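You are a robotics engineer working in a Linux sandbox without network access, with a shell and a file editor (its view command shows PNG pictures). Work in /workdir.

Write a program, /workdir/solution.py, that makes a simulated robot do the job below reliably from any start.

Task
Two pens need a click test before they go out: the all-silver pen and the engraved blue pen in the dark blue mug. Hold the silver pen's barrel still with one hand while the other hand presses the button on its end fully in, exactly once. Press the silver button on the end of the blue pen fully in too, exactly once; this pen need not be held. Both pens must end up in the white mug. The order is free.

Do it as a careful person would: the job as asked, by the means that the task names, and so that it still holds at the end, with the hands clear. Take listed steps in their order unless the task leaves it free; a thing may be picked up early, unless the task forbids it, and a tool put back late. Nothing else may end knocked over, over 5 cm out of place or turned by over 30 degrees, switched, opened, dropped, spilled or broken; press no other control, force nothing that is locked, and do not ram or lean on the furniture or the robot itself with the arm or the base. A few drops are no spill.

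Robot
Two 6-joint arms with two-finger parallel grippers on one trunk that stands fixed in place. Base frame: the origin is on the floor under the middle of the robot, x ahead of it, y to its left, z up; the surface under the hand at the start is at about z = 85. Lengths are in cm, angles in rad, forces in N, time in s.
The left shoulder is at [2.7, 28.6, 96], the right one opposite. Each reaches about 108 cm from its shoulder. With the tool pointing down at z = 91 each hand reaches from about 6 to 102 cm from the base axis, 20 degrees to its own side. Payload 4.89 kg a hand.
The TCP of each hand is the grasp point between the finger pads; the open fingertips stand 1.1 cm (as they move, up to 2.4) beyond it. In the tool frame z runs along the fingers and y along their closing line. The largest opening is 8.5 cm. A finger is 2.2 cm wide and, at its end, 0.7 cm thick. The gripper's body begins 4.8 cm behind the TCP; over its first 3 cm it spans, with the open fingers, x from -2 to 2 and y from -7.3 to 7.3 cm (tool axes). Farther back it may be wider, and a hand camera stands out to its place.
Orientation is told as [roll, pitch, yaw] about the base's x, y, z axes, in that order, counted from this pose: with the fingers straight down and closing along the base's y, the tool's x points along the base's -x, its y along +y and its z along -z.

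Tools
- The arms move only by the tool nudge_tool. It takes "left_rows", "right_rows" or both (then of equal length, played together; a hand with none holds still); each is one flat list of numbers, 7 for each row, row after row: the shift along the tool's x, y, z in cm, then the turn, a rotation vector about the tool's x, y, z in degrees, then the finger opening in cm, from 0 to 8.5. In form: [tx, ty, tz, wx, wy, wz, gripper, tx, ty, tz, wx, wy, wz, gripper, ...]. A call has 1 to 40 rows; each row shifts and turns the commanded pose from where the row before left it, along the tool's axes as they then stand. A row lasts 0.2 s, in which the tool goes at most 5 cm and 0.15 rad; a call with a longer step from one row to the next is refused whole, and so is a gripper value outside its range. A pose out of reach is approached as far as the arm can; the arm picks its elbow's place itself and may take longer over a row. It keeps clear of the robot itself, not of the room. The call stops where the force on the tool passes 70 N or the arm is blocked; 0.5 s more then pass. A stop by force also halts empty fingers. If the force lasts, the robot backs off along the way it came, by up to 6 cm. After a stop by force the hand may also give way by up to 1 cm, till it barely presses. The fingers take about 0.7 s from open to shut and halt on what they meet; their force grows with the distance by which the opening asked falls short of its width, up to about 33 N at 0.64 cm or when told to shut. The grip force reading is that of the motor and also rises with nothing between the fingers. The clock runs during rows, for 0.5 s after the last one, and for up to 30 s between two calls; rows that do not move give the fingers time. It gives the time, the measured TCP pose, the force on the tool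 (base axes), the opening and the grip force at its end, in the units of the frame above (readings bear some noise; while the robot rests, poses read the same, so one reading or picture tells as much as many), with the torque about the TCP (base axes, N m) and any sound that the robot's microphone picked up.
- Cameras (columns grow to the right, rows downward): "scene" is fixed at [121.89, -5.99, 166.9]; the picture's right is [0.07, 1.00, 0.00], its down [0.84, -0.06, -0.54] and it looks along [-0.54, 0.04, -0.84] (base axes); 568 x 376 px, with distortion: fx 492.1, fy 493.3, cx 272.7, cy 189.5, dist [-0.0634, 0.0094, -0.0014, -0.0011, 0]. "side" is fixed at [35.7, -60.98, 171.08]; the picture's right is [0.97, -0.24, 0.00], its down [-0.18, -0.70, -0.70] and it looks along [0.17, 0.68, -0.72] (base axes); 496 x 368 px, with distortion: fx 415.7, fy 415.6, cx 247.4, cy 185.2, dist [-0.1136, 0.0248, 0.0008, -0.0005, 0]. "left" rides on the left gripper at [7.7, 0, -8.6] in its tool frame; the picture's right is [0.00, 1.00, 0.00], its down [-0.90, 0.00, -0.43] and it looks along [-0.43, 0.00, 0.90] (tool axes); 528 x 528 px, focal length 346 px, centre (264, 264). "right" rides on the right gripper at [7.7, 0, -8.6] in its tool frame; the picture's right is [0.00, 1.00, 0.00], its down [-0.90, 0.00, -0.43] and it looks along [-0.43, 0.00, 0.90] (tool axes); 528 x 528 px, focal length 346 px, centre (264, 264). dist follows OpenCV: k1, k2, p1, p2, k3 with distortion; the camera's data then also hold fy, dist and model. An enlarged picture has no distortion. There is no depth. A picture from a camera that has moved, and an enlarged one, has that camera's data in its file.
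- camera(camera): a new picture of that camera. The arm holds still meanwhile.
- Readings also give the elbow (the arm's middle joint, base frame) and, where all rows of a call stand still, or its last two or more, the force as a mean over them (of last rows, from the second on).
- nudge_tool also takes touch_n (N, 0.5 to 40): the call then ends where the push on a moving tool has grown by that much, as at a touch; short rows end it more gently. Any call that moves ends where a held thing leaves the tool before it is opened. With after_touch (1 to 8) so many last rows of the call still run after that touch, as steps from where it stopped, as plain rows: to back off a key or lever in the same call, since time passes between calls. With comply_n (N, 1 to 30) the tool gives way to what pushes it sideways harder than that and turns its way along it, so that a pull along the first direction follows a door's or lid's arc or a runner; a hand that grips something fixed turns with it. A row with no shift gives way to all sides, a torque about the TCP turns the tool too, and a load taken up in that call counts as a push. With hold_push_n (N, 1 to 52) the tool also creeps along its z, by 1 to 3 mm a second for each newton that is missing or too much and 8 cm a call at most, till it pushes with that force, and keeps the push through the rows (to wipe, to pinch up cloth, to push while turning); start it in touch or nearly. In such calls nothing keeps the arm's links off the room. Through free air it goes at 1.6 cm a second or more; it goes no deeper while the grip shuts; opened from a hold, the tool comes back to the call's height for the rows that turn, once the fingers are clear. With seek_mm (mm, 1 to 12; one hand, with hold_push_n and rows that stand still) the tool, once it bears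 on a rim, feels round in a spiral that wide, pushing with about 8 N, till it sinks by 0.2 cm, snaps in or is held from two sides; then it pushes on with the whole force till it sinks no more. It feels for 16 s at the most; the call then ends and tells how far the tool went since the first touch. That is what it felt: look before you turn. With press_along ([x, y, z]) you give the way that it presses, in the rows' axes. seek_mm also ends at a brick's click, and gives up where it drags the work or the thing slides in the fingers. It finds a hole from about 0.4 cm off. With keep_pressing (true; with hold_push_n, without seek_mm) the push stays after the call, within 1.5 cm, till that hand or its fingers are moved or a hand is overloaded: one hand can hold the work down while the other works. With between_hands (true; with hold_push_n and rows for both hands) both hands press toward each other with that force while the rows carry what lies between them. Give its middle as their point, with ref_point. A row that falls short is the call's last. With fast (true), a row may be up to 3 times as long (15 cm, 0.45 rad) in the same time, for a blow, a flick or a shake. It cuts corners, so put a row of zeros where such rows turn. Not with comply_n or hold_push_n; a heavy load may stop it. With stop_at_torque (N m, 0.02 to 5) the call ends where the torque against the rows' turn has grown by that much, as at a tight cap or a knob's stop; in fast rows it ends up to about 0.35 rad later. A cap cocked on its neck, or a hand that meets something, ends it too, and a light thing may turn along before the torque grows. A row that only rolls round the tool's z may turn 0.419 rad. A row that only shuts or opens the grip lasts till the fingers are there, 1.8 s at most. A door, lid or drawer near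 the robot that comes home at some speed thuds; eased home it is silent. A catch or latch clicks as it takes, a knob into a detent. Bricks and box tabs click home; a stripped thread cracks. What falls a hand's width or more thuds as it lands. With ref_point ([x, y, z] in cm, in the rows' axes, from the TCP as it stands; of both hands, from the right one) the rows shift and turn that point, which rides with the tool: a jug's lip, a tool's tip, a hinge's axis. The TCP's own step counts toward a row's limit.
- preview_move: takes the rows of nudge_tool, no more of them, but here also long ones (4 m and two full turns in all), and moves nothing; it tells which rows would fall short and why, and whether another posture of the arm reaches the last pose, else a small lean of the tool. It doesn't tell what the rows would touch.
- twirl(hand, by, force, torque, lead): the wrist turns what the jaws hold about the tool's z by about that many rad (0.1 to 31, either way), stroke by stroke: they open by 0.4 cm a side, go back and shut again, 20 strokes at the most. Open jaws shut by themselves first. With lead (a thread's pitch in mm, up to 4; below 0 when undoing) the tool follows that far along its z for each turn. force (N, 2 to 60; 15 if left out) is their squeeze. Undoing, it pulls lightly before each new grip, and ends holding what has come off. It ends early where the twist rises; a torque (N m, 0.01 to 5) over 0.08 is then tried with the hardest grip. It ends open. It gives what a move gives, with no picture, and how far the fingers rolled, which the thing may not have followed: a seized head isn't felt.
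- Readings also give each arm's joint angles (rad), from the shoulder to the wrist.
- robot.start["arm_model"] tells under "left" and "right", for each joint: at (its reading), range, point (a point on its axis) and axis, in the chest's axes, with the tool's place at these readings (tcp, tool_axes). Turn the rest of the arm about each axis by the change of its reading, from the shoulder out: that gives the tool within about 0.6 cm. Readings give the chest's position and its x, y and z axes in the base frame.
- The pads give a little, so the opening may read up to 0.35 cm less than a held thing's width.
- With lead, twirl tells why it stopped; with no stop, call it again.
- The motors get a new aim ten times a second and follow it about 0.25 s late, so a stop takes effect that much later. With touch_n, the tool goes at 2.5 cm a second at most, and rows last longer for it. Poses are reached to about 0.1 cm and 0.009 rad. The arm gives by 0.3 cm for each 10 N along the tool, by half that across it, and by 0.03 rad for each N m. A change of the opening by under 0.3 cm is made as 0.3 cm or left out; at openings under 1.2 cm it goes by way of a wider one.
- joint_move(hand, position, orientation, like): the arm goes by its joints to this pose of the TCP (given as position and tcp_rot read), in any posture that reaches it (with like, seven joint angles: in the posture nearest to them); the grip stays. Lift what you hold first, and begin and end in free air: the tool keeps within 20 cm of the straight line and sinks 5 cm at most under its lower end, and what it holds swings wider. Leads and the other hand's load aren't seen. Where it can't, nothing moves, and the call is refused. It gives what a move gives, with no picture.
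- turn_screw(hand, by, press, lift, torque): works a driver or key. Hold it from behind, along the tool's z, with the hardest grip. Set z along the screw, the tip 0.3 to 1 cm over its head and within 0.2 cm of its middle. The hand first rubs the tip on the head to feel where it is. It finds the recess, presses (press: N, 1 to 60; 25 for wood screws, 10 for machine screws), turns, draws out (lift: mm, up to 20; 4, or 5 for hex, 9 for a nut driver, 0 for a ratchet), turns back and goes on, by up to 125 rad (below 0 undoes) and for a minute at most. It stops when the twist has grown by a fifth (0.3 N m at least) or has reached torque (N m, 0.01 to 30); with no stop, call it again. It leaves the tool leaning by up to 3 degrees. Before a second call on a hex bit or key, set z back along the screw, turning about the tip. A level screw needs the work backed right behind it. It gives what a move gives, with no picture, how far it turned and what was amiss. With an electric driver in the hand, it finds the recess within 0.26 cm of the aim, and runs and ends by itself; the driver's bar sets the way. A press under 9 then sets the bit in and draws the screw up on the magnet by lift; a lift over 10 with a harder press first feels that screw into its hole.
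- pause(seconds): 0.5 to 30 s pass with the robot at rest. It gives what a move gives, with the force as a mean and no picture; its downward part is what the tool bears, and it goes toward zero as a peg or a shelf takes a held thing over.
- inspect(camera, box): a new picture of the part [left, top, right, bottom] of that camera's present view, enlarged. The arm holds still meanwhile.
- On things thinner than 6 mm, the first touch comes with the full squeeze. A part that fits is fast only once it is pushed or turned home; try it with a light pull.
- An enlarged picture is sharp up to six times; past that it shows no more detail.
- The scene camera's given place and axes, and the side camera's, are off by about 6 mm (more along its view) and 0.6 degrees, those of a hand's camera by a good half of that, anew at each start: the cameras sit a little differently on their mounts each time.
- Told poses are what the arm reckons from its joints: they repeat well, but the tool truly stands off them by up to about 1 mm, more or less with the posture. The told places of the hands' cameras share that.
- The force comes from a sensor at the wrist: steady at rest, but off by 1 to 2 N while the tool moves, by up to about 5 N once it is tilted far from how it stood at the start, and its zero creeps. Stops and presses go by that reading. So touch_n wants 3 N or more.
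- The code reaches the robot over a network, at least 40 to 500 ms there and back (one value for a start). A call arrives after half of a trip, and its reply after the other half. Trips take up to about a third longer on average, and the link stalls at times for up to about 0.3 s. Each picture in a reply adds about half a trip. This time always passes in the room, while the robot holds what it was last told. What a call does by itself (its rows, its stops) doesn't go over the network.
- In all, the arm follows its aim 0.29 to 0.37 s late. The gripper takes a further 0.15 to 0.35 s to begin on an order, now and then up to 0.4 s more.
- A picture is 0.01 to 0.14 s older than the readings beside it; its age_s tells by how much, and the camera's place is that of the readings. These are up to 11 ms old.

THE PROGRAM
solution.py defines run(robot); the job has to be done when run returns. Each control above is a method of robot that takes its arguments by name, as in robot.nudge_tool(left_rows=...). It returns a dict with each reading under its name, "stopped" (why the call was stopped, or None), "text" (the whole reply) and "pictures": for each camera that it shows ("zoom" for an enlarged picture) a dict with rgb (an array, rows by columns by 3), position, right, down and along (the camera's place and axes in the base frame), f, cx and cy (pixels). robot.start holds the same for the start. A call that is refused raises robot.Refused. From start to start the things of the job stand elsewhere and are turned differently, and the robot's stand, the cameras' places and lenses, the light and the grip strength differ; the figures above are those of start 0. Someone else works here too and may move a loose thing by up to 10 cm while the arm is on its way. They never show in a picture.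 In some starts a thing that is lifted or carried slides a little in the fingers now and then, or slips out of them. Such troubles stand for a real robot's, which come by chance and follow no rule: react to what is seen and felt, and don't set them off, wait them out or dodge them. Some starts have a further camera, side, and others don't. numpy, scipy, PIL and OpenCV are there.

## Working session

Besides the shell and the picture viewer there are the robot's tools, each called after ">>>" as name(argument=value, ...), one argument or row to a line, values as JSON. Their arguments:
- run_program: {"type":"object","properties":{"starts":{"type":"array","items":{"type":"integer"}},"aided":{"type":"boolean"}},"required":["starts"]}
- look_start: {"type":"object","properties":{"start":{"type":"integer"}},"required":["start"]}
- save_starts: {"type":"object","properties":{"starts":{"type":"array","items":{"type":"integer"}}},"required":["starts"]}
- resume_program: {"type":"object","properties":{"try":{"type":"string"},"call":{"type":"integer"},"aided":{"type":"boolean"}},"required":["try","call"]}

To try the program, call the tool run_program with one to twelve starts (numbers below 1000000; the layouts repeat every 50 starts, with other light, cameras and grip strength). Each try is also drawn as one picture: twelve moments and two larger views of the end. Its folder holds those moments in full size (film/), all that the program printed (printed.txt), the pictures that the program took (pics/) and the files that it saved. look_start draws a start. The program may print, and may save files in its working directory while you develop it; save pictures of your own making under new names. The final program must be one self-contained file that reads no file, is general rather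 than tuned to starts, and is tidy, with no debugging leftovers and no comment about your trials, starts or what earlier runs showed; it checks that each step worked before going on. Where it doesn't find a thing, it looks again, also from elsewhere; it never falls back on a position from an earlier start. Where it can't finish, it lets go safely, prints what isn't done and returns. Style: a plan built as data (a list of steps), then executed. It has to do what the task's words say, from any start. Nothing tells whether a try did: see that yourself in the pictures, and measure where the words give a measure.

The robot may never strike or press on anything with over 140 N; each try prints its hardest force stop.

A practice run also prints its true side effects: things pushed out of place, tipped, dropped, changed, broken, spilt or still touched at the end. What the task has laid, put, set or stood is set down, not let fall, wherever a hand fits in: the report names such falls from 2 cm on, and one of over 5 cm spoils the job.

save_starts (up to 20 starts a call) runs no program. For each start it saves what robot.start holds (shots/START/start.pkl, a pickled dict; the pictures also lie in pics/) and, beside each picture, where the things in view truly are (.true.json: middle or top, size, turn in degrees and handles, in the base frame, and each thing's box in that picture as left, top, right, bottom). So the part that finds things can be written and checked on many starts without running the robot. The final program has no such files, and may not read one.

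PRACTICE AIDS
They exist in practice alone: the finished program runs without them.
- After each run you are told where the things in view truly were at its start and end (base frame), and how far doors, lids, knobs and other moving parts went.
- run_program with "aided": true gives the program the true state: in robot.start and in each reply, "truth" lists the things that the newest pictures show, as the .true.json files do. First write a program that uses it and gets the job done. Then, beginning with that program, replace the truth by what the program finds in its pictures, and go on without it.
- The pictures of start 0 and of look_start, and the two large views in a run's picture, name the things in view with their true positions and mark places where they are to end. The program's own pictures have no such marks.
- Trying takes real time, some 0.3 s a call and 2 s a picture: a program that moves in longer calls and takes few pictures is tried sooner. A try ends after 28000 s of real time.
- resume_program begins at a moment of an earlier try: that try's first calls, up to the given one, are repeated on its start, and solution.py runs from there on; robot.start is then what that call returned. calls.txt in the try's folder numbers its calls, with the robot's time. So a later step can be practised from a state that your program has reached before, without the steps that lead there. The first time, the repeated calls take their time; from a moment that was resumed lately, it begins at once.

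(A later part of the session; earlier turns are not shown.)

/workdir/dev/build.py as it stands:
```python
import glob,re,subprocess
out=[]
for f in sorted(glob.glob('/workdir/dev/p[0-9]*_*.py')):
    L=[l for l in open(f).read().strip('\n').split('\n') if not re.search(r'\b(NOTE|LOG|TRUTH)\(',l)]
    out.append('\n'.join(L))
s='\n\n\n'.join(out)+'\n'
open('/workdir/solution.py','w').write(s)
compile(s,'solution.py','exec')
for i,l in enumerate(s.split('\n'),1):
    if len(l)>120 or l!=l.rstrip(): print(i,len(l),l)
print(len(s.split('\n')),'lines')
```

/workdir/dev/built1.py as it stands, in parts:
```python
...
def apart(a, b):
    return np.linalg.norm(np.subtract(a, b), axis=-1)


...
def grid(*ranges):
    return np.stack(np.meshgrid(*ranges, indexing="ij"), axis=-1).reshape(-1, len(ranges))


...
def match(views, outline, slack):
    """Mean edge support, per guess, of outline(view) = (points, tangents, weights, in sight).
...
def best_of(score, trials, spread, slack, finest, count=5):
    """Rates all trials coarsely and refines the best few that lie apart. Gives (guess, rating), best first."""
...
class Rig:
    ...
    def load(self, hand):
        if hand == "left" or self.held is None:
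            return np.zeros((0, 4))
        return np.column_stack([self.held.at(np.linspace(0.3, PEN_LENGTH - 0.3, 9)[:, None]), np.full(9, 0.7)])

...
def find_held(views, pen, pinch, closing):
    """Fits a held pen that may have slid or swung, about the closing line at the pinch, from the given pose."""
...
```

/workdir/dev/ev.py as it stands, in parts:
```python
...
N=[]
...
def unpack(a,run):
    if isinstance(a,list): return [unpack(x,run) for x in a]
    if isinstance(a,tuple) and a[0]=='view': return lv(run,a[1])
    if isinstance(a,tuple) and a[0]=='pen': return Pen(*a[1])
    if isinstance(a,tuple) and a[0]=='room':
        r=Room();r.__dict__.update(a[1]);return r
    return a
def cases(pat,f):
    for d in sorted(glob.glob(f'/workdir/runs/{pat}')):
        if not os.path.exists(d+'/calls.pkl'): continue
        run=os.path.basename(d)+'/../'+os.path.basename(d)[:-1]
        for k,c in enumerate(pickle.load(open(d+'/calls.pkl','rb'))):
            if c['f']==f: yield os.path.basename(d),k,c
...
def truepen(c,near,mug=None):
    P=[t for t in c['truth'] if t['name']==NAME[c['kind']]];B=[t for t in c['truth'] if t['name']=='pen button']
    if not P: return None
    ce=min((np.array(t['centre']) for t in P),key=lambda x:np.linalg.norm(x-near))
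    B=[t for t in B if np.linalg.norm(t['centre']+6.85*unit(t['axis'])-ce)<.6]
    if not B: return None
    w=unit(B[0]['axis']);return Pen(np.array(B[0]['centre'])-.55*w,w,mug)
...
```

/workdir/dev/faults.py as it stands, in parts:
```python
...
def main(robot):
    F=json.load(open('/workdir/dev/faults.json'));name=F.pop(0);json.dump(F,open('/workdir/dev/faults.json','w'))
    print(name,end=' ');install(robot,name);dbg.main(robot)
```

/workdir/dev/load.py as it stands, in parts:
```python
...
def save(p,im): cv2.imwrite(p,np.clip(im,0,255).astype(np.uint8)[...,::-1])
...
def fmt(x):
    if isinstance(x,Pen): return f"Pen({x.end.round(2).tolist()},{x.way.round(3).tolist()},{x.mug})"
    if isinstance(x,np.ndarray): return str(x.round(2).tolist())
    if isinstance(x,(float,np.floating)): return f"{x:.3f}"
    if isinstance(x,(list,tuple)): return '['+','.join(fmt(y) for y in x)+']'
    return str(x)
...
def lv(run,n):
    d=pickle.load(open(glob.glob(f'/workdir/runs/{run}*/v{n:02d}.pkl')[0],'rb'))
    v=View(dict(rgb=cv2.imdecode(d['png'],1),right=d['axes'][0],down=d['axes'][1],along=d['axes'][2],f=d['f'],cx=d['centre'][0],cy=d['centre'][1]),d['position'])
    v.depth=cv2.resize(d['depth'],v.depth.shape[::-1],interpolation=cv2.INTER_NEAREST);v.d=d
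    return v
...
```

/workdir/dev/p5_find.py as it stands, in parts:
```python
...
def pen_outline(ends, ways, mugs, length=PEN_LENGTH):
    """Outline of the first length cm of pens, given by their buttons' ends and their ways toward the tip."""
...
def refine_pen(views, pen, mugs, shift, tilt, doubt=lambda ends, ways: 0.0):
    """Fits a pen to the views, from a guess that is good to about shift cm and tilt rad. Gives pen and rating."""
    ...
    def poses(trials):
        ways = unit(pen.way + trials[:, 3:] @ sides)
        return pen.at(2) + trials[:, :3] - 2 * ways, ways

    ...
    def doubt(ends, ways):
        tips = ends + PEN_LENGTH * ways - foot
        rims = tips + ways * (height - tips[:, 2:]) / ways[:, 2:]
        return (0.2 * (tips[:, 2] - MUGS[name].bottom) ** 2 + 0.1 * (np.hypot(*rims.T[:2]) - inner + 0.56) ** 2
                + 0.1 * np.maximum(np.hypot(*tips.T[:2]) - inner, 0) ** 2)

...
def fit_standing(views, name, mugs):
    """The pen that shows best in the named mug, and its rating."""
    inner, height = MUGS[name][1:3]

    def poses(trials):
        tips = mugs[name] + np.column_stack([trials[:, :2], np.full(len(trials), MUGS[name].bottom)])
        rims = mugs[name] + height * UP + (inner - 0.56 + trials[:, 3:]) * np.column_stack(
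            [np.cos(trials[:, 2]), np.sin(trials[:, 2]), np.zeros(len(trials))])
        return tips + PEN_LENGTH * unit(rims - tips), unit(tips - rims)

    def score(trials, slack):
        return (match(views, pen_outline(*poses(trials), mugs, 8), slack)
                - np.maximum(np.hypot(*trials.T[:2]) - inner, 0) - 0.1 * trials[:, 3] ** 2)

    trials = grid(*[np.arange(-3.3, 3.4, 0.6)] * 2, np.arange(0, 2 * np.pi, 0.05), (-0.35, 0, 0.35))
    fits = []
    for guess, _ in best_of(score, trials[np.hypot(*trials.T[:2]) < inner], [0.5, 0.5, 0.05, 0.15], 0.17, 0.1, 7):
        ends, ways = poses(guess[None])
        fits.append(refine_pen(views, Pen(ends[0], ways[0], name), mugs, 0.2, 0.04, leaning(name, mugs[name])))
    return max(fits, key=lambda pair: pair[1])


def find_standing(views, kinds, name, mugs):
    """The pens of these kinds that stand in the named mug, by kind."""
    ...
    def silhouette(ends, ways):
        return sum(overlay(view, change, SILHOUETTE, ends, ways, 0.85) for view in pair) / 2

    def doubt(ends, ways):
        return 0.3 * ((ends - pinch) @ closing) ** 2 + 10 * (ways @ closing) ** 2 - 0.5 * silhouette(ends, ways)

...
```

```bash
cd /workdir/dev; cat > t10.py <<'E'
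# held-pen fit: reference = fit from the true prior; test = from perturbed priors
exec(open('ev.py').read())
from multiprocessing import Pool
import sys
def one(a):
    i,(run,k,c)=a
    views,pen,pinch,closing=unpack(c['a'],run)[:4]
    rng=np.random.default_rng(i);out=[]
    ref=truepen(c,pen.at(7)) if c['truth'] else None
    ref=ref or pen
    for t in range(2):
        R=Rotation.from_rotvec(closing*t*rng.uniform(-.5,.5)).as_matrix()
        p=Pen(pinch+R@(pen.end-pinch)+t*rng.uniform(-1.5,1.5)*(R@pen.way),R@pen.way)
        N.clear();f=find_held(views,p,pinch,closing);r=max(N[-1][-1])
        if f is None: out.append((9,9,r));continue
        out.append((apart(f.end,ref.end),apart(f.at(13),ref.at(13)),r))
    return run,k,np.array(out)
C=[c for pat in sys.argv[1:] for c in cases(pat,'find_held') if len(c[2]['a'][0])==4]
t0=time.time()
with Pool(2) as p: R=p.map(one,list(enumerate(C)))
for run,k,o in R:
    if (o[:,0]>.7).any() or (o[:,1]>1.6).any() or o[:,2].min()<.42: print(run,k,fmt(o))
A=np.array([o for *_,o in R]);print(len(A),'median',fmt(np.median(A,0)),'bad',(A[...,0]>.8).sum(0),'min rating',A[...,2].min(0),time.time()-t0)
E
python t10.py '020*' '018*' '017*' 2>&1 | tail -30
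```

```text
020_start1102 7 [[1.47, 1.54, 0.36], [0.1, 0.38, 0.47]]
020_start1510 2 [[0.66, 0.42, 0.68], [0.74, 0.27, 0.62]]
018_start30 2 [[0.34, 1.62, 0.76], [0.34, 1.62, 0.71]]
018_start33 2 [[0.75, 1.29, 0.66], [0.75, 1.29, 0.61]]
017_start24 2 [[0.8, 1.13, 0.68], [0.44, 0.94, 0.63]]
017_start26 7 [[0.17, 0.44, 0.42], [0.27, 0.22, 0.48]]
017_start26 9 [[0.19, 0.21, 0.5], [0.18, 0.29, 0.41]]
81 median [[0.2, 0.32, 0.68], [0.21, 0.31, 0.61]] bad [2 0] min rating [0.3578381  0.41111441] 287.5424566268921
```

```bash
cd /workdir/dev; python - <<'E'
def sub(f,a,b,n=1):
    s=open(f).read();assert s.count(a)==1,(f,a,s.count(a));open(f,'w').write(s.replace(a,b))
sub('p5_find.py','''    fits = []
    for limits, count in (((0.8, 0.8, 0.12), 1), ((2, 1.5, 0.6), 2), (9, 3)):
        for guess, _ in best_of(lambda trials, _: silhouette(*poses(trials)), trials[(abs(trials) < limits).all(1)],
                                [0.2, 0.2, 0.03], 0, 0, count):
            ends, ways = poses(guess[None])
            found, rating = refine_pen([*pair, own], Pen(ends[0], ways[0]), {}, 0.12, 0.015, doubt)
            fits.append((found, rating - min(0.2 * apart(found.way, pen.way), 0.1)))
''','''    guesses, fits = [np.zeros(3)], []
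    for limits, count in (((2, 1.5, 0.6), 2), (9, 3)):
        guesses += [guess for guess, _ in best_of(lambda trials, _: silhouette(*poses(trials)),
                                                  trials[(abs(trials) < limits).all(1)], [0.2, 0.2, 0.03], 0, 0, count)]
    for guess in guesses:
        ends, ways = poses(guess + grid(np.arange(-2, 2.1, 0.1), (-0.2, 0, 0.2), [0]))
        best = np.argmax(match([*pair, own], pen_outline(ends, ways, {}), 0.1) - doubt(ends, ways))
        found, rating = refine_pen([*pair, own], Pen(ends[best], ways[best]), {}, 0.12, 0.015, doubt)
        fits.append((found, rating - min(0.2 * apart(found.way, pen.way), 0.1)))
''')
E
python t10.py '020*' '018*' '017*' 2>&1 | tail -30
```

```text
020_start1510 2 [[0.74, 0.27, 0.64], [0.74, 0.27, 0.63]]
018_start30 2 [[0.34, 1.62, 0.76], [0.34, 1.63, 0.71]]
017_start24 2 [[0.81, 1.11, 0.68], [0.8, 1.12, 0.64]]
017_start26 9 [[0.19, 0.21, 0.5], [0.19, 0.21, 0.41]]
81 median [[0.21, 0.28, 0.68], [0.21, 0.31, 0.62]] bad [1 0] min rating [0.48307399 0.4113792 ] 300.2866790294647
```

```bash
cd /workdir/dev; python build.py; cp ../solution.py built1.py; cat > ../solution.py <<'E'
import sys;sys.path.insert(0,'/workdir/dev')
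import faults
def run(robot): faults.main(robot)
E
echo '["drop:blue:35","moved:silver:-3:-7:0","moved:blue:0:-7:0","moved:blue:-2:-4:1","white:x:5:-7","white:x:-3:8","slid:x:0.3:1.0","slid:x:-0.25:-0.8"]' > faults.json
```

```text
1536 lines
```

>>> run_program(
  starts=[35,12,13,14,15,16,17,18],
  aided=true,
)

```text
start 35: the program ran to its end; ended at 536 s after 218 calls; force stops 0; side effects: none; picture: runs/021_start35/film.png
truly, at the start (base frame, cm): blank ballpoint pen middle [88.7, -18.1, 85.7], turned 90.0 degrees; mug middle [51.5, -23.1, 89.7], turned 78.0 degrees; engraved ballpoint pen middle [100.1, -0.7, 91.1], turned 31.0 degrees; narrow hinged door middle [67.9, -54.9, 132.1], turned to 125.0 degrees (shut 0.0, open 127.0)
truly, at the end (base frame, cm): blank ballpoint pen middle [59.4, 8.7, 85.4], turned 28.0 degrees; pen button middle [62.8, 2.7, 85.5], slid to -0.0 (shut 0.0, open 0.5); mug middle [51.5, -23.1, 89.7], turned 78.0 degrees; pen button middle [53.9, -21.4, 96.6], slid to -0.0 (shut 0.0, open 0.5); engraved ballpoint pen middle [51.4, -24.6, 91.1], turned 91.0 degrees; narrow hinged door middle [67.9, -54.9, 132.1], turned to 125.0 degrees (shut 0.0, open 127.0)
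truly, parts that move: narrow hinged door turns from 0 (shut) to 127 (open) degrees: 125 at the start, 125 to 125 on the way, 125 at the end; side hatch slides from 0 (shut) to 289 (open) mm: 289 at the start, 289 to 289 on the way, 289 at the end; pen button slides from 0 (shut) to 5 (open) mm: -0 at the start, -0 to 5 on the way, -0 at the end; emergency stop slides from 0 (shut) to 8 (open) mm: 0 at the start, 0 to 0 on the way, 0 at the end; start button slides from 0 (shut) to 5 (open) mm: -0 at the start, -0 to -0 on the way, -0 at the end; reset button slides from 0 (shut) to 5 (open) mm: -0 at the start, -0 to -0 on the way, -0 at the end
slid:x:0.3:1.0 clicks 1 cpu 70 ['click the silver pen: no clear pose for the right arm', 'click the silver pen: no clear pose for the right arm', 'click the silver pen: no clear pose for the right arm', 'click the silver pen: no clear pose for the right arm', 'click the silver pen: no clear pose for the right arm', 'click the silver pen: the silver pen lies otherwise than it seemed', 'Not done: click the silver pen; put the silver pen in the white mug; see that both pens stand in the white mug']

start 12: the program ran to its end; ended at 358 s after 167 calls; force stops 0; side effects: blank silver is still touched; picture: runs/021_start12/film.png
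truly, at the start (base frame, cm): blank ballpoint pen middle [83.7, -18.2, 85.7], turned 90.0 degrees; pen button middle [76.8, -18.1, 85.5], slid to -0.0 (shut 0.0, open 0.5); mug middle [40.2, -9.9, 89.7], turned -110.0 degrees; engraved ballpoint pen middle [95.1, -0.7, 91.1], turned 31.0 degrees; narrow hinged door middle [62.9, -54.9, 132.1], turned to 125.0 degrees (shut 0.0, open 127.0)
truly, at the end (base frame, cm): blank ballpoint pen middle [38.5, -11.8, 108.3], turned -74.0 degrees; pen button middle [38.5, -13.3, 114.9], slid to -0.0 (shut 0.0, open 0.5); mug middle [40.2, -9.9, 89.7], turned -110.0 degrees; pen button middle [44.0, -5.1, 96.6], slid to -0.0 (shut 0.0, open 0.5); engraved ballpoint pen middle [41.5, -8.3, 91.0], turned 117.0 degrees
truly, parts that move: pen button slides from 0 (shut) to 5 (open) mm: -0 at the start, -0 to 5 on the way, -0 at the end; narrow hinged door turns from 0 (shut) to 127 (open) degrees: 125 at the start, 125 to 125 on the way, 125 at the end; side hatch slides from 0 (shut) to 289 (open) mm: 289 at the start, 289 to 289 on the way, 289 at the end; start button slides from 0 (shut) to 5 (open) mm: -0 at the start, -0 to -0 on the way, -0 at the end
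moved:silver:-3:-7:0 clicks 2 cpu 55 ['click the silver pen: the silver pen has left its place', 'put the silver pen in the white mug: no clear pose for the right arm', 'put the silver pen in the white mug: no clear pose for the right arm', 'put the silver pen in the white mug: no clear pose for the right arm', 'put the silver pen in the white mug: no clear pose for the right arm', 'put the silver pen in the white mug: no clear pose for the right arm', 'put the silver pen in the white mug: no clear pose for the right arm', 'take the hands clear: no clear pose for the right arm', 'take the hands clear: no clear pose for the right arm', 'take the hands clear: no clear pose for the right arm', 'take the hands clear: no clear pose for the right arm', 'take the hands clear: no clear pose for the right arm', 'take the hands clear: no clear pose for the right arm', 'Not done: put the silver pen in the white mug; see that both pens stand in the white mug']

start 13: the program ran to its end; ended at 527 s after 221 calls; force stops 0; side effects: none; picture: runs/021_start13/film.png
truly, at the start (base frame, cm): blank ballpoint pen middle [83.7, -13.1, 85.7], turned 90.0 degrees; pen button middle [76.8, -13.1, 85.5], slid to -0.0 (shut 0.0, open 0.5); mug middle [44.5, -22.7, 89.7], turned 43.0 degrees; pen button middle [97.1, 1.6, 97.0], slid to -0.0 (shut 0.0, open 0.5); engraved ballpoint pen middle [95.1, 4.3, 91.1], turned 31.0 degrees; narrow hinged door middle [62.9, -49.9, 132.1], turned to 125.0 degrees (shut 0.0, open 127.0); blank ballpoint pen middle [69.9, 35.4, 86.2], turned 90.0 degrees; blank ballpoint pen middle [69.9, 38.6, 86.2], turned -90.0 degrees; pen tray middle [70.5, 40.0, 85.5], turned -90.0 degrees; blank ballpoint pen middle [69.9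, 41.4, 86.2], turned 90.0 degrees
truly, at the end (base frame, cm): blank ballpoint pen middle [42.6, -23.3, 91.1], turned 139.0 degrees; pen button middle [43.7, -19.5, 96.8], slid to -0.0 (shut 0.0, open 0.5); mug middle [44.5, -22.7, 89.7], turned 43.0 degrees; pen button middle [45.1, -20.0, 96.6], slid to -0.0 (shut 0.0, open 0.5); engraved ballpoint pen middle [43.7, -23.7, 91.0], turned 142.0 degrees; narrow hinged door middle [62.9, -49.9, 132.1], turned to 125.0 degrees (shut 0.0, open 127.0)
truly, parts that move: pen button slides from 0 (shut) to 5 (open) mm: -0 at the start, -0 to 5 on the way, -0 at the end; narrow hinged door turns from 0 (shut) to 127 (open) degrees: 125 at the start, 125 to 125 on the way, 125 at the end; side hatch slides from 0 (shut) to 289 (open) mm: 289 at the start, 289 to 289 on the way, 289 at the end; start button slides from 0 (shut) to 5 (open) mm: -0 at the start, -0 to -0 on the way, -0 at the end
moved:blue:-2:-4:1 clicks 2 cpu 82 ['put the blue pen in the white mug: the blue pen has left its place', 'put the silver pen in the white mug: the silver pen is not to be seen in the white mug', 'Both pens stand in the white mug; 2 clicks were heard.']

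start 14: the program ran to its end; ended at 604 s after 257 calls; force stops 0; side effects: none; picture: runs/021_start14/film.png
truly, at the start (base frame, cm): blank ballpoint pen middle [83.7, -13.2, 85.7], turned 90.0 degrees; mug middle [58.1, -19.3, 89.7], turned -134.0 degrees; engraved ballpoint pen middle [95.1, 4.3, 91.1], turned 31.0 degrees; narrow hinged door middle [62.9, -49.9, 132.1], turned to 125.0 degrees (shut 0.0, open 127.0)
truly, at the end (base frame, cm): blank ballpoint pen middle [59.1, -18.8, 91.0], turned -147.0 degrees; pen button middle [61.2, -22.0, 96.8], slid to -0.0 (shut 0.0, open 0.5); mug middle [58.1, -19.3, 89.7], turned -134.0 degrees; pen button middle [62.4, -14.8, 96.6], slid to -0.0 (shut 0.0, open 0.5); engraved ballpoint pen middle [59.9, -18.0, 91.1], turned 53.0 degrees; narrow hinged door middle [62.9, -49.9, 132.1], turned to 125.0 degrees (shut 0.0, open 127.0)
truly, parts that move: narrow hinged door turns from 0 (shut) to 127 (open) degrees: 125 at the start, 125 to 125 on the way, 125 at the end; side hatch slides from 0 (shut) to 289 (open) mm: 289 at the start, 289 to 289 on the way, 289 at the end; pen button slides from 0 (shut) to 5 (open) mm: -0 at the start, -0 to 5 on the way, -0 at the end; start button slides from 0 (shut) to 5 (open) mm: -0 at the start, -0 to -0 on the way, -0 at the end; reset button slides from 0 (shut) to 5 (open) mm: -0 at the start, -0 to -0 on the way, -0 at the end
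moved:blue:0:-7:0 clicks 2 cpu 77 ['click the blue pen: the blue pen has left its place', 'put the silver pen in the white mug: the white mug has moved', 'put the silver pen in the white mug: the white mug has moved', 'put the silver pen in the white mug: the white mug has moved', 'Both pens stand in the white mug; 2 clicks were heard.']

start 15: the program ran to its end; ended at 199 s after 89 calls; force stops 0; side effects: none; picture: runs/021_start15/film.png
truly, at the start (base frame, cm): blank ballpoint pen middle [83.7, -23.1, 85.7], turned 90.0 degrees; mug middle [40.0, -15.5, 89.7], turned 79.0 degrees; engraved ballpoint pen middle [95.1, -5.7, 91.1], turned 31.0 degrees; narrow hinged door middle [62.9, -59.9, 132.1], turned to 125.0 degrees (shut 0.0, open 127.0)
truly, at the end (base frame, cm): blank ballpoint pen middle [83.7, -23.1, 85.7], turned 90.0 degrees; mug middle [40.0, -15.5, 89.7], turned 79.0 degrees; pen button middle [99.4, -17.1, 85.5], slid to -0.0 (shut 0.0, open 0.5); engraved ballpoint pen middle [95.5, -11.5, 85.6], turned -144.0 degrees; narrow hinged door middle [62.9, -59.9, 132.1], turned to 125.0 degrees (shut 0.0, open 127.0)
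truly, parts that move: narrow hinged door turns from 0 (shut) to 127 (open) degrees: 125 at the start, 125 to 125 on the way, 125 at the end; side hatch slides from 0 (shut) to 289 (open) mm: 289 at the start, 289 to 289 on the way, 289 at the end; pen button slides from 0 (shut) to 5 (open) mm: -0 at the start, -0 to 5 on the way, -0 at the end; emergency stop slides from 0 (shut) to 8 (open) mm: 0 at the start, 0 to 0 on the way, 0 at the end; start button slides from 0 (shut) to 5 (open) mm: -0 at the start, -0 to -0 on the way, -0 at the end
drop:blue:35 clicks 1 cpu 46 ['put the blue pen in the white mug: the pen has slipped out of the fingers', 'put the blue pen in the white mug: no clear pose for the right arm', 'put the blue pen in the white mug: no clear pose for the right arm', 'put the blue pen in the white mug: no clear pose for the right arm', 'put the blue pen in the white mug: no clear pose for the right arm', 'put the blue pen in the white mug: no clear pose for the right arm', 'Not done: put the blue pen in the white mug; click the silver pen; put the silver pen in the white mug; see that both pens stand i']

start 16: the program ran to its end; ended at 530 s after 198 calls; force stops 0; side effects: none; picture: runs/021_start16/film.png
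truly, at the start (base frame, cm): blank ballpoint pen middle [83.7, -23.1, 85.7], turned 90.0 degrees; mug middle [55.1, -40.6, 89.7], turned -46.0 degrees; pen button middle [97.1, -8.4, 97.0], slid to -0.0 (shut 0.0, open 0.5); engraved ballpoint pen middle [95.1, -5.7, 91.1], turned 31.0 degrees; narrow hinged door middle [62.9, -59.9, 132.1], turned to 125.0 degrees (shut 0.0, open 127.0); blank ballpoint pen middle [69.9, 25.4, 86.2], turned 90.0 degrees; blank ballpoint pen middle [69.9, 28.6, 86.2], turned -90.0 degrees
truly, at the end (base frame, cm): blank ballpoint pen middle [47.9, -28.5, 85.7], turned -119.0 degrees; pen button middle [53.8, -31.8, 85.5], slid to -0.0 (shut 0.0, open 0.5); mug middle [55.1, -40.6, 89.7], turned -46.0 degrees; pen button middle [58.2, -38.2, 96.6], slid to -0.0 (shut 0.0, open 0.5); engraved ballpoint pen middle [54.4, -39.8, 91.1], turned 63.0 degrees; narrow hinged door middle [62.9, -59.9, 132.1], turned to 125.0 degrees (shut 0.0, open 127.0)
truly, parts that move: pen button slides from 0 (shut) to 5 (open) mm: -0 at the start, -0 to 5 on the way, -0 at the end; narrow hinged door turns from 0 (shut) to 127 (open) degrees: 125 at the start, 125 to 125 on the way, 125 at the end; side hatch slides from 0 (shut) to 289 (open) mm: 289 at the start, 289 to 289 on the way, 289 at the end; emergency stop slides from 0 (shut) to 8 (open) mm: 0 at the start, 0 to 0 on the way, 0 at the end; start button slides from 0 (shut) to 5 (open) mm: -0 at the start, -0 to -0 on the way, -0 at the end
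white:x:5:-7 clicks 2 cpu 68 ['put the silver pen in the white mug: the held pen is not to be seen', 'put the silver pen in the white mug: the held pen is not to be seen', 'put the silver pen in the white mug: the held pen is not to be seen', 'put the silver pen in the white mug: the held pen is not to be seen', 'put the silver pen in the white mug: the held pen is not to be seen', 'put the silver pen in the white mug: the held pen is not to be seen', 'Not done: put the silver pen in the white mug; see that both pens stand in the white mug']

start 17: the program ran to its end; ended at 409 s after 178 calls; force stops 0; side effects: none; picture: runs/021_start17/film.png
truly, at the start (base frame, cm): blank ballpoint pen middle [83.7, -13.2, 85.7], turned 90.0 degrees; mug middle [46.3, -0.7, 89.7], turned 21.0 degrees; engraved ballpoint pen middle [95.1, 4.3, 91.1], turned 31.0 degrees; narrow hinged door middle [62.9, -49.9, 132.1], turned to 125.0 degrees (shut 0.0, open 127.0)
truly, at the end (base frame, cm): blank ballpoint pen middle [44.8, -0.9, 91.1], turned 132.0 degrees; pen button middle [43.3, 2.9, 96.6], slid to -0.0 (shut 0.0, open 0.5); mug middle [46.3, -0.7, 89.7], turned 21.0 degrees; pen button middle [46.6, 2.5, 98.1], slid to -0.0 (shut 0.0, open 0.5); engraved ballpoint pen middle [45.3, 0.3, 91.8], turned 80.0 degrees; narrow hinged door middle [62.9, -49.9, 132.1], turned to 125.0 degrees (shut 0.0, open 127.0)
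truly, parts that move: narrow hinged door turns from 0 (shut) to 127 (open) degrees: 125 at the start, 125 to 125 on the way, 125 at the end; side hatch slides from 0 (shut) to 289 (open) mm: 289 at the start, 289 to 289 on the way, 289 at the end; pen button slides from 0 (shut) to 5 (open) mm: -0 at the start, -0 to 5 on the way, -0 at the end; emergency stop slides from 0 (shut) to 8 (open) mm: 0 at the start, 0 to 0 on the way, 0 at the end; start button slides from 0 (shut) to 5 (open) mm: -0 at the start, -0 to -0 on the way, -0 at the end; reset button slides from 0 (shut) to 5 (open) mm: -0 at the start, -0 to -0 on the way, -0 at the end
slid:x:-0.25:-0.8 clicks 2 cpu 51 ['Both pens stand in the white mug; 2 clicks were heard.']

start 18: the program ran to its end; ended at 466 s after 209 calls; force stops 0; side effects: none; picture: runs/021_start18/film.png
truly, at the start (base frame, cm): blank ballpoint pen middle [83.7, -18.2, 85.7], turned 90.0 degrees; mug middle [53.6, -33.9, 89.7], turned 95.0 degrees; engraved ballpoint pen middle [95.1, -0.7, 91.1], turned 31.0 degrees; narrow hinged door middle [62.9, -54.9, 132.1], turned to 125.0 degrees (shut 0.0, open 127.0)
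truly, at the end (base frame, cm): blank ballpoint pen middle [53.3, -35.9, 91.0], turned -39.0 degrees; pen button middle [49.7, -35.4, 96.8], slid to -0.0 (shut 0.0, open 0.5); mug middle [53.6, -33.9, 89.7], turned 95.0 degrees; pen button middle [57.1, -32.8, 96.6], slid to -0.0 (shut 0.0, open 0.5); engraved ballpoint pen middle [53.7, -35.0, 91.1], turned 39.0 degrees; narrow hinged door middle [62.9, -54.9, 132.1], turned to 125.0 degrees (shut 0.0, open 127.0)
truly, parts that move: narrow hinged door turns from 0 (shut) to 127 (open) degrees: 125 at the start, 125 to 125 on the way, 125 at the end; side hatch slides from 0 (shut) to 289 (open) mm: 289 at the start, 289 to 289 on the way, 289 at the end; pen button slides from 0 (shut) to 5 (open) mm: -0 at the start, -0 to 5 on the way, -0 at the end; start button slides from 0 (shut) to 5 (open) mm: -0 at the start, -0 to -0 on the way, -0 at the end; reset button slides from 0 (shut) to 5 (open) mm: -0 at the start, -0 to -0 on the way, -0 at the end
white:x:-3:8 clicks 2 cpu 64 ['Both pens stand in the white mug; 2 clicks were heard.']
```

```bash
cd /workdir/runs; grep -v '^   [rl] t\|^lying\|^kind\|^push\|^mug' 021_start12/log.txt | sed -n '22,75p' | cut -c1-190
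```

```text
   VIEW 11 right [82.39, -12.11, 106.83] [0.6, 0.59, -0.54] f 346
   VIEW 12 right [82.39, -12.11, 106.83] [0.6, 0.59, -0.54] f 736
refined mug [0.04, 0.33] 0.333
standing blue Pen([97.22, -3.52, 97.24],[-0.254, 0.457, -0.852],blue) 0.456
   TRUTH blue centre err [0.44, 0.26, -0.06] button err [0.18, 0.03, -0.12] along 0.074 tilt err 1.119
grasp depth 0.650 15.000 27.500 0.000
   VIEW 13 right [90.77, -10.68, 111.14] [0.56, 0.38, -0.74] f 1184
confirm Pen([97.09, -3.48, 97.29],[-0.238, 0.456, -0.858],blue) 0.418
insertion 0.150 0.150 5.320
   VIEW 14 left [21.93, 10.47, 120.38] [0.58, -0.58, -0.58] f 652
   VIEW 15 left [21.93, 10.46, 120.38] [0.58, -0.58, -0.58] f 652
   VIEW 16 right [43.88, -5.52, 126.39] [0.36, 0.35, -0.87] f 829
held Pen([46.55, -3.0, 115.07],[-0.211, -0.222, -0.952],None) [0.774,0.775,0.775,0.775,0.775,0.618]
slid [0.03, -0.06, -0.21] [0.0, 0.01, 0.01]
   TRUTH blue centre err [0.1, 0.36, -0.07] button err [0.04, 0.08, -0.05] along 0.020 tilt err 0.464
   VIEW 17 left [21.93, 10.46, 120.38] [0.58, -0.58, -0.58] f 346
insertion 0.150 0.150 0.037
   VIEW 18 left [36.36, 14.82, 111.28] [0.13, -0.75, -0.64] f 346
stays 0.390
bottom 0.033
   TRUTH blue centre err [0.04, 0.37, -0.03] button err [-0.06, 0.08, -0.02] along 0.016 tilt err 0.569
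   VIEW 19 left [37.9, 6.81, 115.74] [0.1, -0.56, -0.82] f 346
   VIEW 20 left [37.9, 6.81, 115.74] [0.1, -0.56, -0.82] f 921
   VIEW 21 left [25.66, -8.09, 115.85] [0.57, -0.0, -0.82] f 346
   VIEW 22 left [25.66, -8.09, 115.85] [0.57, -0.0, -0.82] f 921
refined mug [-0.01, 0.06] 0.431
standing white Pen([44.05, -4.94, 96.9],[-0.371, -0.431, -0.823],white) 0.493
   TRUTH blue centre err [-0.19, 0.17, -0.19] button err [-0.15, -0.08, -0.15] along 0.214 tilt err 0.560
STEP click the silver pen
   VIEW 23 right [75.37, -17.1, 114.0] [0.26, 0.05, -0.97] f 346
   TRUTH silver centre err [0.07, 0.12, -0.2] button err [0.12, 0.07, 0.0] along 0.115 tilt err 0.440
FAULT moved
   VIEW 24 right [68.51, -25.0, 102.9] [0.44, -0.0, -0.9] f 600
   TROUBLE 1 ('the silver pen has left its place',)
Could not click the silver pen this time: the silver pen has left its place
STEP click the silver pen
   VIEW 25 right [72.61, -26.43, 113.92] [0.25, 0.04, -0.97] f 346
   TRUTH silver centre err [0.07, 0.13, -0.2] button err [0.12, 0.01, 0.0] along 0.124 tilt err 0.173
   VIEW 26 right [71.57, -18.14, 102.92] [0.43, -0.0, -0.9] f 600
   TRUTH silver centre err [-0.08, 0.13, -0.2] button err [-0.03, -0.03, 0.0] along -0.026 tilt err 0.487
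   VIEW 27 left [38.84, -9.19, 118.29] [0.71, 0.41, -0.57] f 518
   VIEW 28 left [38.84, -9.18, 118.29] [0.71, 0.41, -0.57] f 518
   VIEW 29 right [53.49, 4.84, 117.6] [0.05, -0.09, -0.99] f 807
held Pen([54.19, 3.83, 105.87],[0.465, -0.823, -0.327],None) [0.700,0.701,0.701,0.701,0.701,0.495]
slid [-0.25, 0.06, 0.1] [0.0, -0.01, -0.01]
   TRUTH silver centre err [0.03, -0.05, -0.25] button err [0.05, -0.12, -0.11] along 0.156 tilt err 1.045
   TRUTH buttons [([54.7, 2.9, 105.6], 0.5), ([44.0, -5.1, 96.6], -0.0), ([54.7, 2.9, 105.6], 0.5), ([44.0, -5.1, 96.6], -0.0)]
STEP put the silver pen in the white mug
insertion 3.606 3.073 2.951
   VIEW 30 left [45.2, -20.79, 131.07] [-0.15, 0.39, -0.91] f 560
   VIEW 31 left [45.21, -20.79, 131.07] [-0.15, 0.39, -0.91] f 560
   VIEW 32 right [33.16, -5.42, 122.01] [0.46, -0.67, -0.57] f 807
held Pen([38.49, -12.91, 112.94],[-0.516, 0.85, 0.105],None) [0.266,0.229,0.256,0.473,0.448,0.480]
slid [-2.36, -0.01, -0.09] [0.94, 0.02, -0.99]
```

```bash
cd /workdir/runs; grep -v '^   [rl] t\|^lying\|^kind\|^push\|^mug' 021_start16/log.txt | sed -n '/STEP click the silver/,$p' | head -50 | cut -c1-190
```

```text
STEP click the silver pen
   VIEW 23 right [75.66, -23.06, 113.97] [0.26, 0.04, -0.97] f 346
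   TRUTH silver centre err [-0.03, -0.06, -0.2] button err [0.02, -0.27, 0.0] along 0.021 tilt err 1.714
   VIEW 24 right [71.2, -23.3, 103.18] [0.43, 0.01, -0.9] f 608
   TRUTH silver centre err [-0.01, -0.09, -0.2] button err [0.04, -0.05, 0.0] along 0.036 tilt err 0.331
FAULT white
   VIEW 25 left [39.3, -9.28, 118.36] [0.7, 0.42, -0.57] f 518
   VIEW 26 left [39.29, -9.28, 118.37] [0.7, 0.42, -0.57] f 518
   VIEW 27 right [53.67, 5.19, 117.89] [0.06, -0.08, -1.0] f 822
held Pen([54.22, 4.17, 106.06],[0.463, -0.821, -0.334],None) [0.596,0.610,0.633,0.610,0.633,0.495]
slid [0.02, 0.03, -0.05] [0.0, -0.02, -0.01]
   TRUTH silver centre err [-0.06, -0.01, -0.11] button err [0.07, 0.01, 0.08] along -0.002 tilt err 1.220
   TRUTH buttons [([54.8, 3.0, 105.6], 0.5), ([54.8, 3.0, 105.6], 0.5)]
STEP put the silver pen in the white mug
insertion 9.938 9.938 4.284
   VIEW 28 left [41.05, -25.44, 141.37] [0.37, -0.44, -0.82] f 960
   VIEW 29 left [41.05, -25.42, 141.38] [0.37, -0.44, -0.82] f 960
   VIEW 30 right [52.49, -46.44, 122.33] [0.46, -0.61, -0.65] f 814
held Pen([58.27, -53.8, 114.49],[0.012, 0.274, -0.962],None) [0.181,0.080,0.054,-0.003,-0.032,0.104]
   TROUBLE 1 ('the held pen is not to be seen',)
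Could not put the silver pen in the white mug this time: the held pen is not to be seen
STEP put the silver pen in the white mug
insertion 9.938 9.938 0.010
   VIEW 31 left [41.09, -25.51, 140.99] [0.37, -0.44, -0.82] f 950
   VIEW 32 left [41.08, -25.51, 141.0] [0.37, -0.44, -0.82] f 950
   VIEW 33 right [52.45, -46.43, 122.31] [0.46, -0.61, -0.65] f 814
held Pen([58.4, -54.0, 114.24],[0.03, 0.202, -0.979],None) [0.184,0.084,0.064,-0.017,-0.029,-0.056]
   TROUBLE 2 ('the held pen is not to be seen',)
Could not put the silver pen in the white mug this time: the held pen is not to be seen
STEP put the silver pen in the white mug
insertion 9.938 9.938 0.013
   VIEW 34 left [40.8, -25.57, 140.96] [0.37, -0.44, -0.82] f 950
   VIEW 35 left [40.8, -25.55, 140.98] [0.37, -0.44, -0.82] f 950
   VIEW 36 right [52.41, -46.38, 122.38] [0.46, -0.61, -0.65] f 822
held Pen([58.29, -53.85, 114.42],[0.021, 0.246, -0.969],None) [0.197,0.079,0.069,0.034,0.084,0.051]
   TROUBLE 3 ('the held pen is not to be seen',)
Could not put the silver pen in the white mug this time: the held pen is not to be seen
STEP put the silver pen in the white mug
insertion 9.938 9.938 0.011
   VIEW 37 left [41.13, -25.45, 141.15] [0.37, -0.44, -0.82] f 960
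   VIEW 38 left [41.12, -25.44, 141.17] [0.37, -0.44, -0.82] f 960
   VIEW 39 right [52.35, -46.36, 122.36] [0.46, -0.61, -0.65] f 822
held Pen([58.25, -53.86, 114.36],[0.013, 0.267, -0.964],None) [0.204,-0.065,0.077,-0.013,-0.014,0.046]
   TROUBLE 4 ('the held pen is not to be seen',)
Could not put the silver pen in the white mug this time: the held pen is not to be seen
STEP put the silver pen in the white mug
insertion 9.938 9.938 0.009
   VIEW 40 left [41.14, -25.54, 141.13] [0.37, -0.43, -0.82] f 950
   VIEW 41 left [41.15, -25.52, 141.14] [0.37, -0.43, -0.82] f 950
   VIEW 42 right [52.34, -46.33, 122.41] [0.46, -0.61, -0.65] f 822
```

```bash
cd /workdir/dev; python - <<'E'
exec(open('/workdir/dev/load.py').read())
ims=[cv2.resize(255*(lv(r,n).rgb/255)**.8,(420,420),interpolation=cv2.INTER_AREA) for r,n in [('021_start12',30),('021_start12',31),('021_start12',32),('021_start16',28),('021_start16',29),('021_start16',30)]]
save('/workdir/v/f.png',np.vstack([np.hstack(ims[:3]),np.hstack(ims[3:])]))
E
```

```text
(no output)
```

View /workdir/v/f.png

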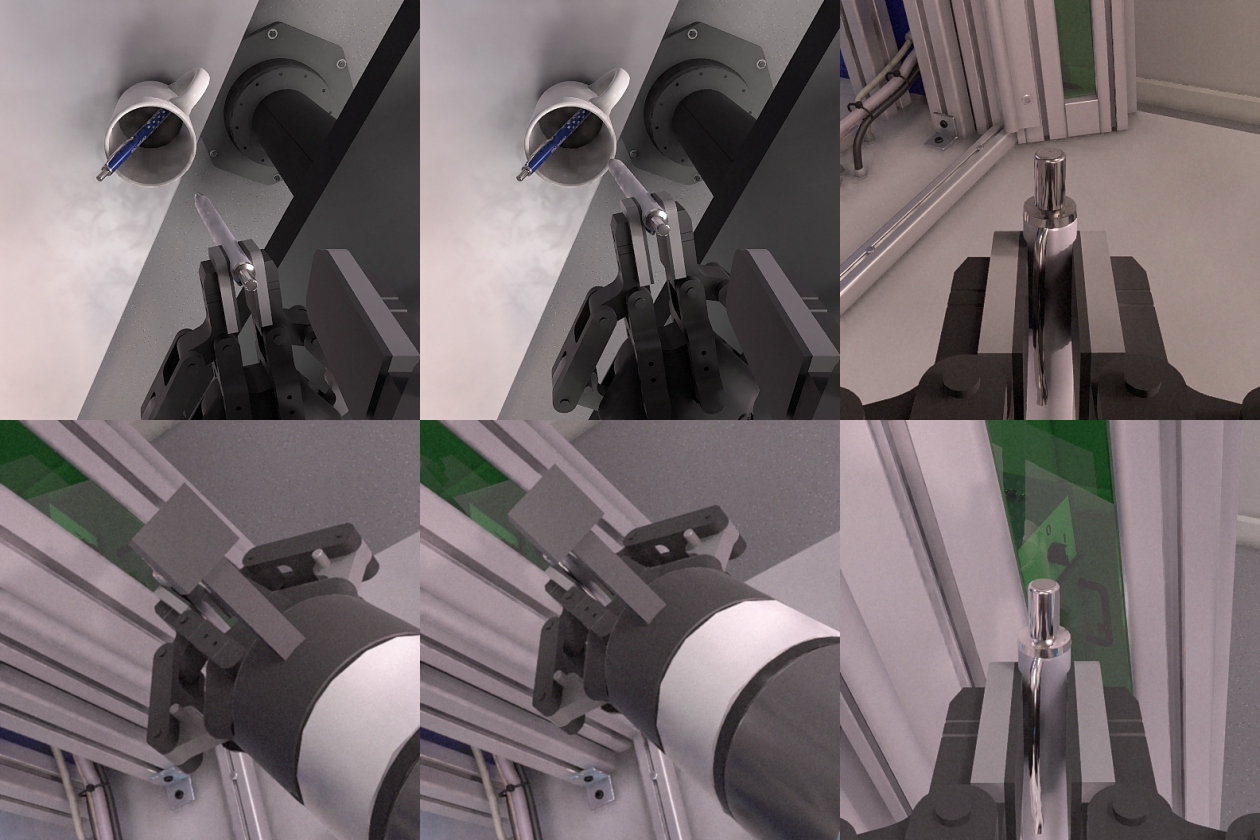

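```bash
cd /workdir/runs; grep -v '^   [rl] t\|^push\|^mug' 021_start15/log.txt | sed -n '/FAULT drop/,$p' | head -22 | cut -c1-170; echo; grep -n 'stays\|VIEW.*left.*f 346' 021_start14/log.txt | tail -22| cut -c1-120; grep -h stays 02[01]*/log.txt 01[789]*/log.txt | awk '{print $2}' | sort -n | head -20 | tr '\n' ' '; echo; grep -v '^   [rl] t\|^push\|^mug\|^lying' 021_start13/log.txt | sed -n '/STEP put the silver/,$p' | grep -A30 bottom | head -44 | cut -c1-170
```

```text
FAULT drop Pen([81.07, -19.94, 103.27],[0.255, 0.885, 0.39],None)
   TROUBLE 1 ('the pen has slipped out of the fingers',)
Could not put the blue pen in the white mug this time: the pen has slipped out of the fingers
STEP put the blue pen in the white mug
   VIEW 14 right [75.24, -15.19, 114.03] [0.25, 0.04, -0.97] f 346
lying Pen([91.43, -6.25, 85.5],[0.584, -0.812, 0.0],None) 1.602 1.202 0.631 False
lying Pen([91.43, -6.25, 85.5],[0.584, -0.811, 0.0],None) 1.602 1.202 0.631 False
lying Pen([91.43, -6.25, 85.5],[0.584, -0.811, 0.0],None) 1.601 1.202 0.630 False
lying Pen([91.43, -6.25, 85.5],[0.584, -0.811, 0.0],None) 1.602 1.202 0.630 False
lying Pen([76.23, -22.98, 85.5],[1.0, -0.008, 0.0],None) 1.459 1.069 0.975 True
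kind 0.972
lying Pen([76.22, -22.98, 85.5],[1.0, -0.008, 0.0],None) 1.457 1.069 0.973 True
kind 0.972
lying Pen([90.02, -22.96, 85.5],[-1.0, 0.03, 0.0],None) 1.130 0.993 -0.648 True
kind 0.947
lying Pen([99.86, -17.57, 85.5],[-0.64, 0.768, 0.0],None) 1.051 0.896 -0.608 True
kind 2.388
   TRUTH blue centre err [-0.38, -0.39, -0.1] button err [0.1, -0.05, 0.0] along -0.101 tilt err 3.746
   TROUBLE 2 ('no clear pose for the right arm',)
Could not put the blue pen in the white mug this time: no clear pose for the right arm
STEP put the blue pen in the white mug
   VIEW 15 right [83.54, -16.6, 112.18] [0.4, 0.14, -0.91] f 346

4:   VIEW 1 left [38.06, 12.44, 130.46] [0.43, 0.0, -0.9] f 346
134:   VIEW 23 left [40.71, 0.61, 120.35] [0.58, -0.57, -0.58] f 346
141:   VIEW 24 left [55.34, 4.78, 111.24] [0.13, -0.75, -0.65] f 346
142:stays 0.434
152:   VIEW 25 left [56.7, -3.12, 115.75] [0.1, -0.56, -0.82] f 346
156:   VIEW 27 left [44.55, -17.82, 115.79] [0.57, -0.0, -0.82] f 346
264:   VIEW 37 left [33.71, -13.2, 120.44] [0.81, -0.14, -0.57] f 346
271:   VIEW 38 left [37.75, 19.94, 128.66] [0.38, -0.66, -0.64] f 346
272:stays 0.116
289:   VIEW 42 left [33.77, -13.2, 120.44] [0.81, -0.14, -0.57] f 346
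296:   VIEW 43 left [37.67, 19.91, 128.67] [0.39, -0.66, -0.64] f 346
297:stays 0.105
316:   VIEW 47 left [33.67, -13.28, 120.35] [0.81, -0.14, -0.58] f 346
323:   VIEW 48 left [37.76, 19.96, 128.59] [0.38, -0.66, -0.64] f 346
324:stays 0.099
342:   VIEW 52 left [33.74, -13.35, 120.38] [0.8, -0.14, -0.58] f 346
351:   VIEW 53 left [42.56, 11.38, 104.35] [0.47, -0.81, -0.34] f 346
352:stays 0.291
363:   VIEW 54 left [56.95, -3.15, 115.66] [0.1, -0.57, -0.82] f 346
367:   VIEW 56 left [44.56, -17.87, 115.78] [0.58, 0.0, -0.82] f 346
0.099 0.105 0.116 0.137 0.181 0.263 0.281 0.291 0.299 0.317 0.327 0.327 0.329 0.331 0.337 0.339 0.343 0.344 0.347 0.349 
bottom -0.236
   TRUTH silver centre err [0.01, 0.13, 0.29] button err [-0.04, 0.01, 0.29] along -0.293 tilt err 0.994
   VIEW 42 left [40.77, -9.77, 115.82] [0.1, -0.56, -0.82] f 346
   VIEW 43 left [40.77, -9.77, 115.82] [0.1, -0.56, -0.82] f 921
   VIEW 44 left [28.58, -24.22, 115.85] [0.57, -0.0, -0.82] f 346
   VIEW 45 left [28.58, -24.22, 115.85] [0.57, -0.0, -0.82] f 921
refined mug [-0.01, -0.48] 0.287
standing white Pen([42.99, -19.95, 96.92],[-0.101, -0.522, -0.847],white) 0.274
   VIEW 46 left [29.19, -12.6, 109.82] [0.59, -0.49, -0.64] f 346
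   VIEW 47 left [29.19, -12.6, 109.82] [0.59, -0.49, -0.64] f 852
   VIEW 48 left [48.47, -15.66, 116.26] [-0.21, -0.36, -0.91] f 346
   VIEW 49 left [48.47, -15.66, 116.26] [-0.21, -0.36, -0.91] f 844
refined mug [0.0, 0.0] 0.328
standing white Pen([43.95, -19.49, 97.08],[-0.166, -0.549, -0.819],white) 0.263
   TROUBLE 2 ('the silver pen is not to be seen in the white mug',)
Could not put the silver pen in the white mug this time: the silver pen is not to be seen in the white mug
STEP put the silver pen in the white mug
   VIEW 50 right [29.82, -21.5, 114.16] [0.57, -0.1, -0.82] f 346
   VIEW 51 right [29.82, -21.5, 114.16] [0.57, -0.1, -0.82] f 844
   VIEW 52 right [30.69, -36.26, 105.9] [0.6, 0.59, -0.54] f 346
   VIEW 53 right [30.69, -36.26, 105.9] [0.6, 0.59, -0.55] f 742
refined mug [-0.08, 0.01] 0.347
standing white Pen([44.01, -19.11, 97.19],[-0.183, -0.516, -0.837],white) 0.404
kind 0.973
   TRUTH silver centre err [0.06, 0.37, -0.11] button err [0.21, 0.1, -0.07] along -0.032 tilt err 0.437
STEP see that both pens stand in the white mug
   VIEW 54 right [29.61, -21.57, 114.09] [0.57, -0.1, -0.82] f 346
   VIEW 55 right [29.61, -21.57, 114.09] [0.57, -0.1, -0.82] f 844
   VIEW 56 right [30.62, -36.23, 105.95] [0.59, 0.59, -0.55] f 346
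   VIEW 57 right [30.62, -36.23, 105.95] [0.59, 0.59, -0.55] f 748
refined mug [-0.04, 0.02] 0.380
```

```bash
cd /workdir/dev; cat mock.py m4.py | cut -c1-220
```

```text
# planning-only mock: no pictures, the truth is handed to the program
exec(open('/workdir/dev/load.py').read())
import io,contextlib
def NOTE(*a): pass
def LOG(*a): pass
def TRUTH(*a): pass
S0=start(0)
class Fake:
    class Refused(Exception): pass
    def __init__(s,world):
        s.start=dict(S0);s.state={k:v for k,v in S0.items() if k!='pictures'};s.state.update(text='',stopped=None);s.w=world;s.bad=[];s.rows=0;s.job=None
    def nudge_tool(s,touch_n=None,**k):
        (key,flat),=k.items();h=key.split('_')[0];st=dict(s.state);p,A=posef(st,h);st['text']='';st['stopped']=None
        for r in np.reshape(flat,(-1,7)):
            if np.linalg.norm(r[:3])>5 or np.linalg.norm(r[3:6])>8.59: raise s.Refused('long row')
            p=p+A@r[:3];A=A@Rotation.from_rotvec(np.radians(r[3:6])).as_matrix();s.rows+=1
            q=inverse(h,p,A)[0]
            if np.isnan(q[0]): s.bad.append((h,p.round(1)))
            else: st[h+'_joint angles']=list(np.insert(q,2,0))
            if touch_n and p[2]+A[2,2]*FINGER_TIP-FINGER_HALF*abs(A[2,0])<s.job.room.ground(p[None,:2])[0]: st['stopped']='touch';break
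        st[h+'_position']=list(p);st[h+'_tcp_rot']=list(Rotation.from_matrix(A@DOWNWARD.T).as_euler('xyz'));st[h+'_opening']=max(r[6],.95)
        s.state=st;return st
Rig.view=lambda *a,**k:None
W={}
def spot(self,view,name,near=None): self.room.mugs[name]=W['mugs'][name];return True
Job.spot_mug=spot
def refine_mug(v,n,f): return f
def mug_stays(*a): return True
def find_standing(views,kinds,name,mugs): return {k:W['pens'][k] for k in kinds if W['pens'][k].mug==name}
def find_lying(view,kind,room,mid,rad):
    p=W['pens'][kind];return p if p.mug is None and apart(p.at(7),mid)<rad else None
def find_held(views,pen,*a): return pen
Job.confirm=lambda s,k,p:p
_press=Job.press
def press(s,kind,hand,place,way):
    s.rig.line(hand,place+1.0*way);s.rig.line(hand,place-4*way);s.clicked.add(kind)
Job.press=press
def standing(name,foot,turn,chord=0):
    m=MUGS[name];tip=foot+m.bottom*UP-(m.inner-(W.get('slack',1.1) if name=='blue' else .2))*heading(turn+chord);rim=foot+m.height*UP+(m.inner-.56)*heading(turn)
    w=unit(tip-rim);return Pen(tip-PEN_LENGTH*w,w,name)
_lg=Job.let_go
def let_go(s,mug=None):
    _lg(s,mug);p=s.seen[s.in_hand]
    W['pens'][s.in_hand]=standing('white',W['mugs']['white'],W.get('lean',compass(-p.way))) if mug else p
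Job.let_go=let_go
def trial(off=(0,0),white=(-36,-30),blue=(10.4,-8.6),turn=-58,silver=(-8.3,-26.7,0),bluepen=None,lean=None,plan=None):
    o=np.array([84.6+off[0],13.6+off[1],BENCH]);W.clear()
    if lean is not None: W['lean']=lean
    W['mugs']=dict(white=o+[*white,0],blue=o+[*blue,0])
    f=Fake(W);j=f.job=Job(f);j.room.origin=o;j.room.mugs['white']=W['mugs']['white']
    def lying(x,y,t):
        w=heading(t);e=o+[x,y,0];e[2]=j.room.ground((e+7*w)[None,:2])[0]+.5;return Pen(e,w)
    W['pens']=dict(blue=standing('blue',W['mugs']['blue'],turn) if bluepen is None else lying(*bluepen),silver=lying(*silver))
    b=io.StringIO();t=time.process_time();ok=True
    global TRIES;TRIES=3
    with contextlib.redirect_stdout(b):
        for st in (plan or PLAN[1:]):
            if not j.attempt(*st): ok=False;break
    msg=b.getvalue().replace('Could not ','').replace(' this time','').split('\n')
    return ok,' | '.join(m[-45:] for m in dict.fromkeys(msg) if m),len(f.bad),f.bad[:1],f.rows,round(time.process_time()-t),j
if __name__=='__main__':
    print(trial()[:-1])
exec(open('mock.py').read().split("if __name__")[0])
from multiprocessing import Pool
OFFS=[(0,-5)]*3+[(0,0),(0,0),(5,-5),(5,-5),(5,-10),(0,-10),(5,0),(-10,5),(-5,-5)]
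def take(j,kind):
    j.pick(kind,j.locate(kind));j.rig.park('left');j.rig.park('right')
def one(a):
    mode,i=a;g=np.random.default_rng(i);k=dict(off=OFFS[g.integers(len(OFFS))],white=(g.uniform(-45,-25),g.uniform(-45,-13)))
    if mode=='lean': k.update(turn=g.uniform(-180,180));plan=PLAN[1:3]
    if mode=='moved':
        while True:
            b=np.array([10.4,-8.6])+g.uniform(3,10)*heading(g.uniform(0,360))[:2]
            if box_gaps(np.array([*b,0.5]),FURNITURE[1:])>4: break
        k.update(blue=b);plan=PLAN[1:3]
    if mode=='lying':
        while True:
            m=np.array([g.uniform(-45,15),g.uniform(-50,8),.5]);t=g.uniform(-180,180);pts=m+np.arange(-7,7.1)[:,None]*heading(t)
            if box_gaps(pts,FURNITURE[1:]).min()>.5 and apart(pts[:,:2],k['white']).min()>5 and apart(pts[:,:2],(10.4,-8.6)).min()>4.5 and pts[:,0].min()>-50: break
        k.update(silver=(*pts[0,:2],t));plan=[('know',lambda j,kind:(j.room.mugs.update(W['mugs']),j.seen.update({kind:W['pens'][kind]})),'silver'),PLAN[3],PLAN[4]]
    try: r=trial(plan=plan,**k)[:-1]
    except Exception as e: r=('EXC',repr(e),1)
    return i,{a:np.round(b).tolist() for a,b in k.items()},r
if __name__=='__main__':
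    for mode in sys.argv[2:]:
        with Pool(2) as p: R=p.map(one,[(mode,i) for i in range(int(sys.argv[1]))],1)
        for i,k,r in R:
            if r[0] is not True or r[1] or r[2]>1: print(i,k,r[:3])
        print(mode,sum(r[0] is True for _,_,r in R))
```

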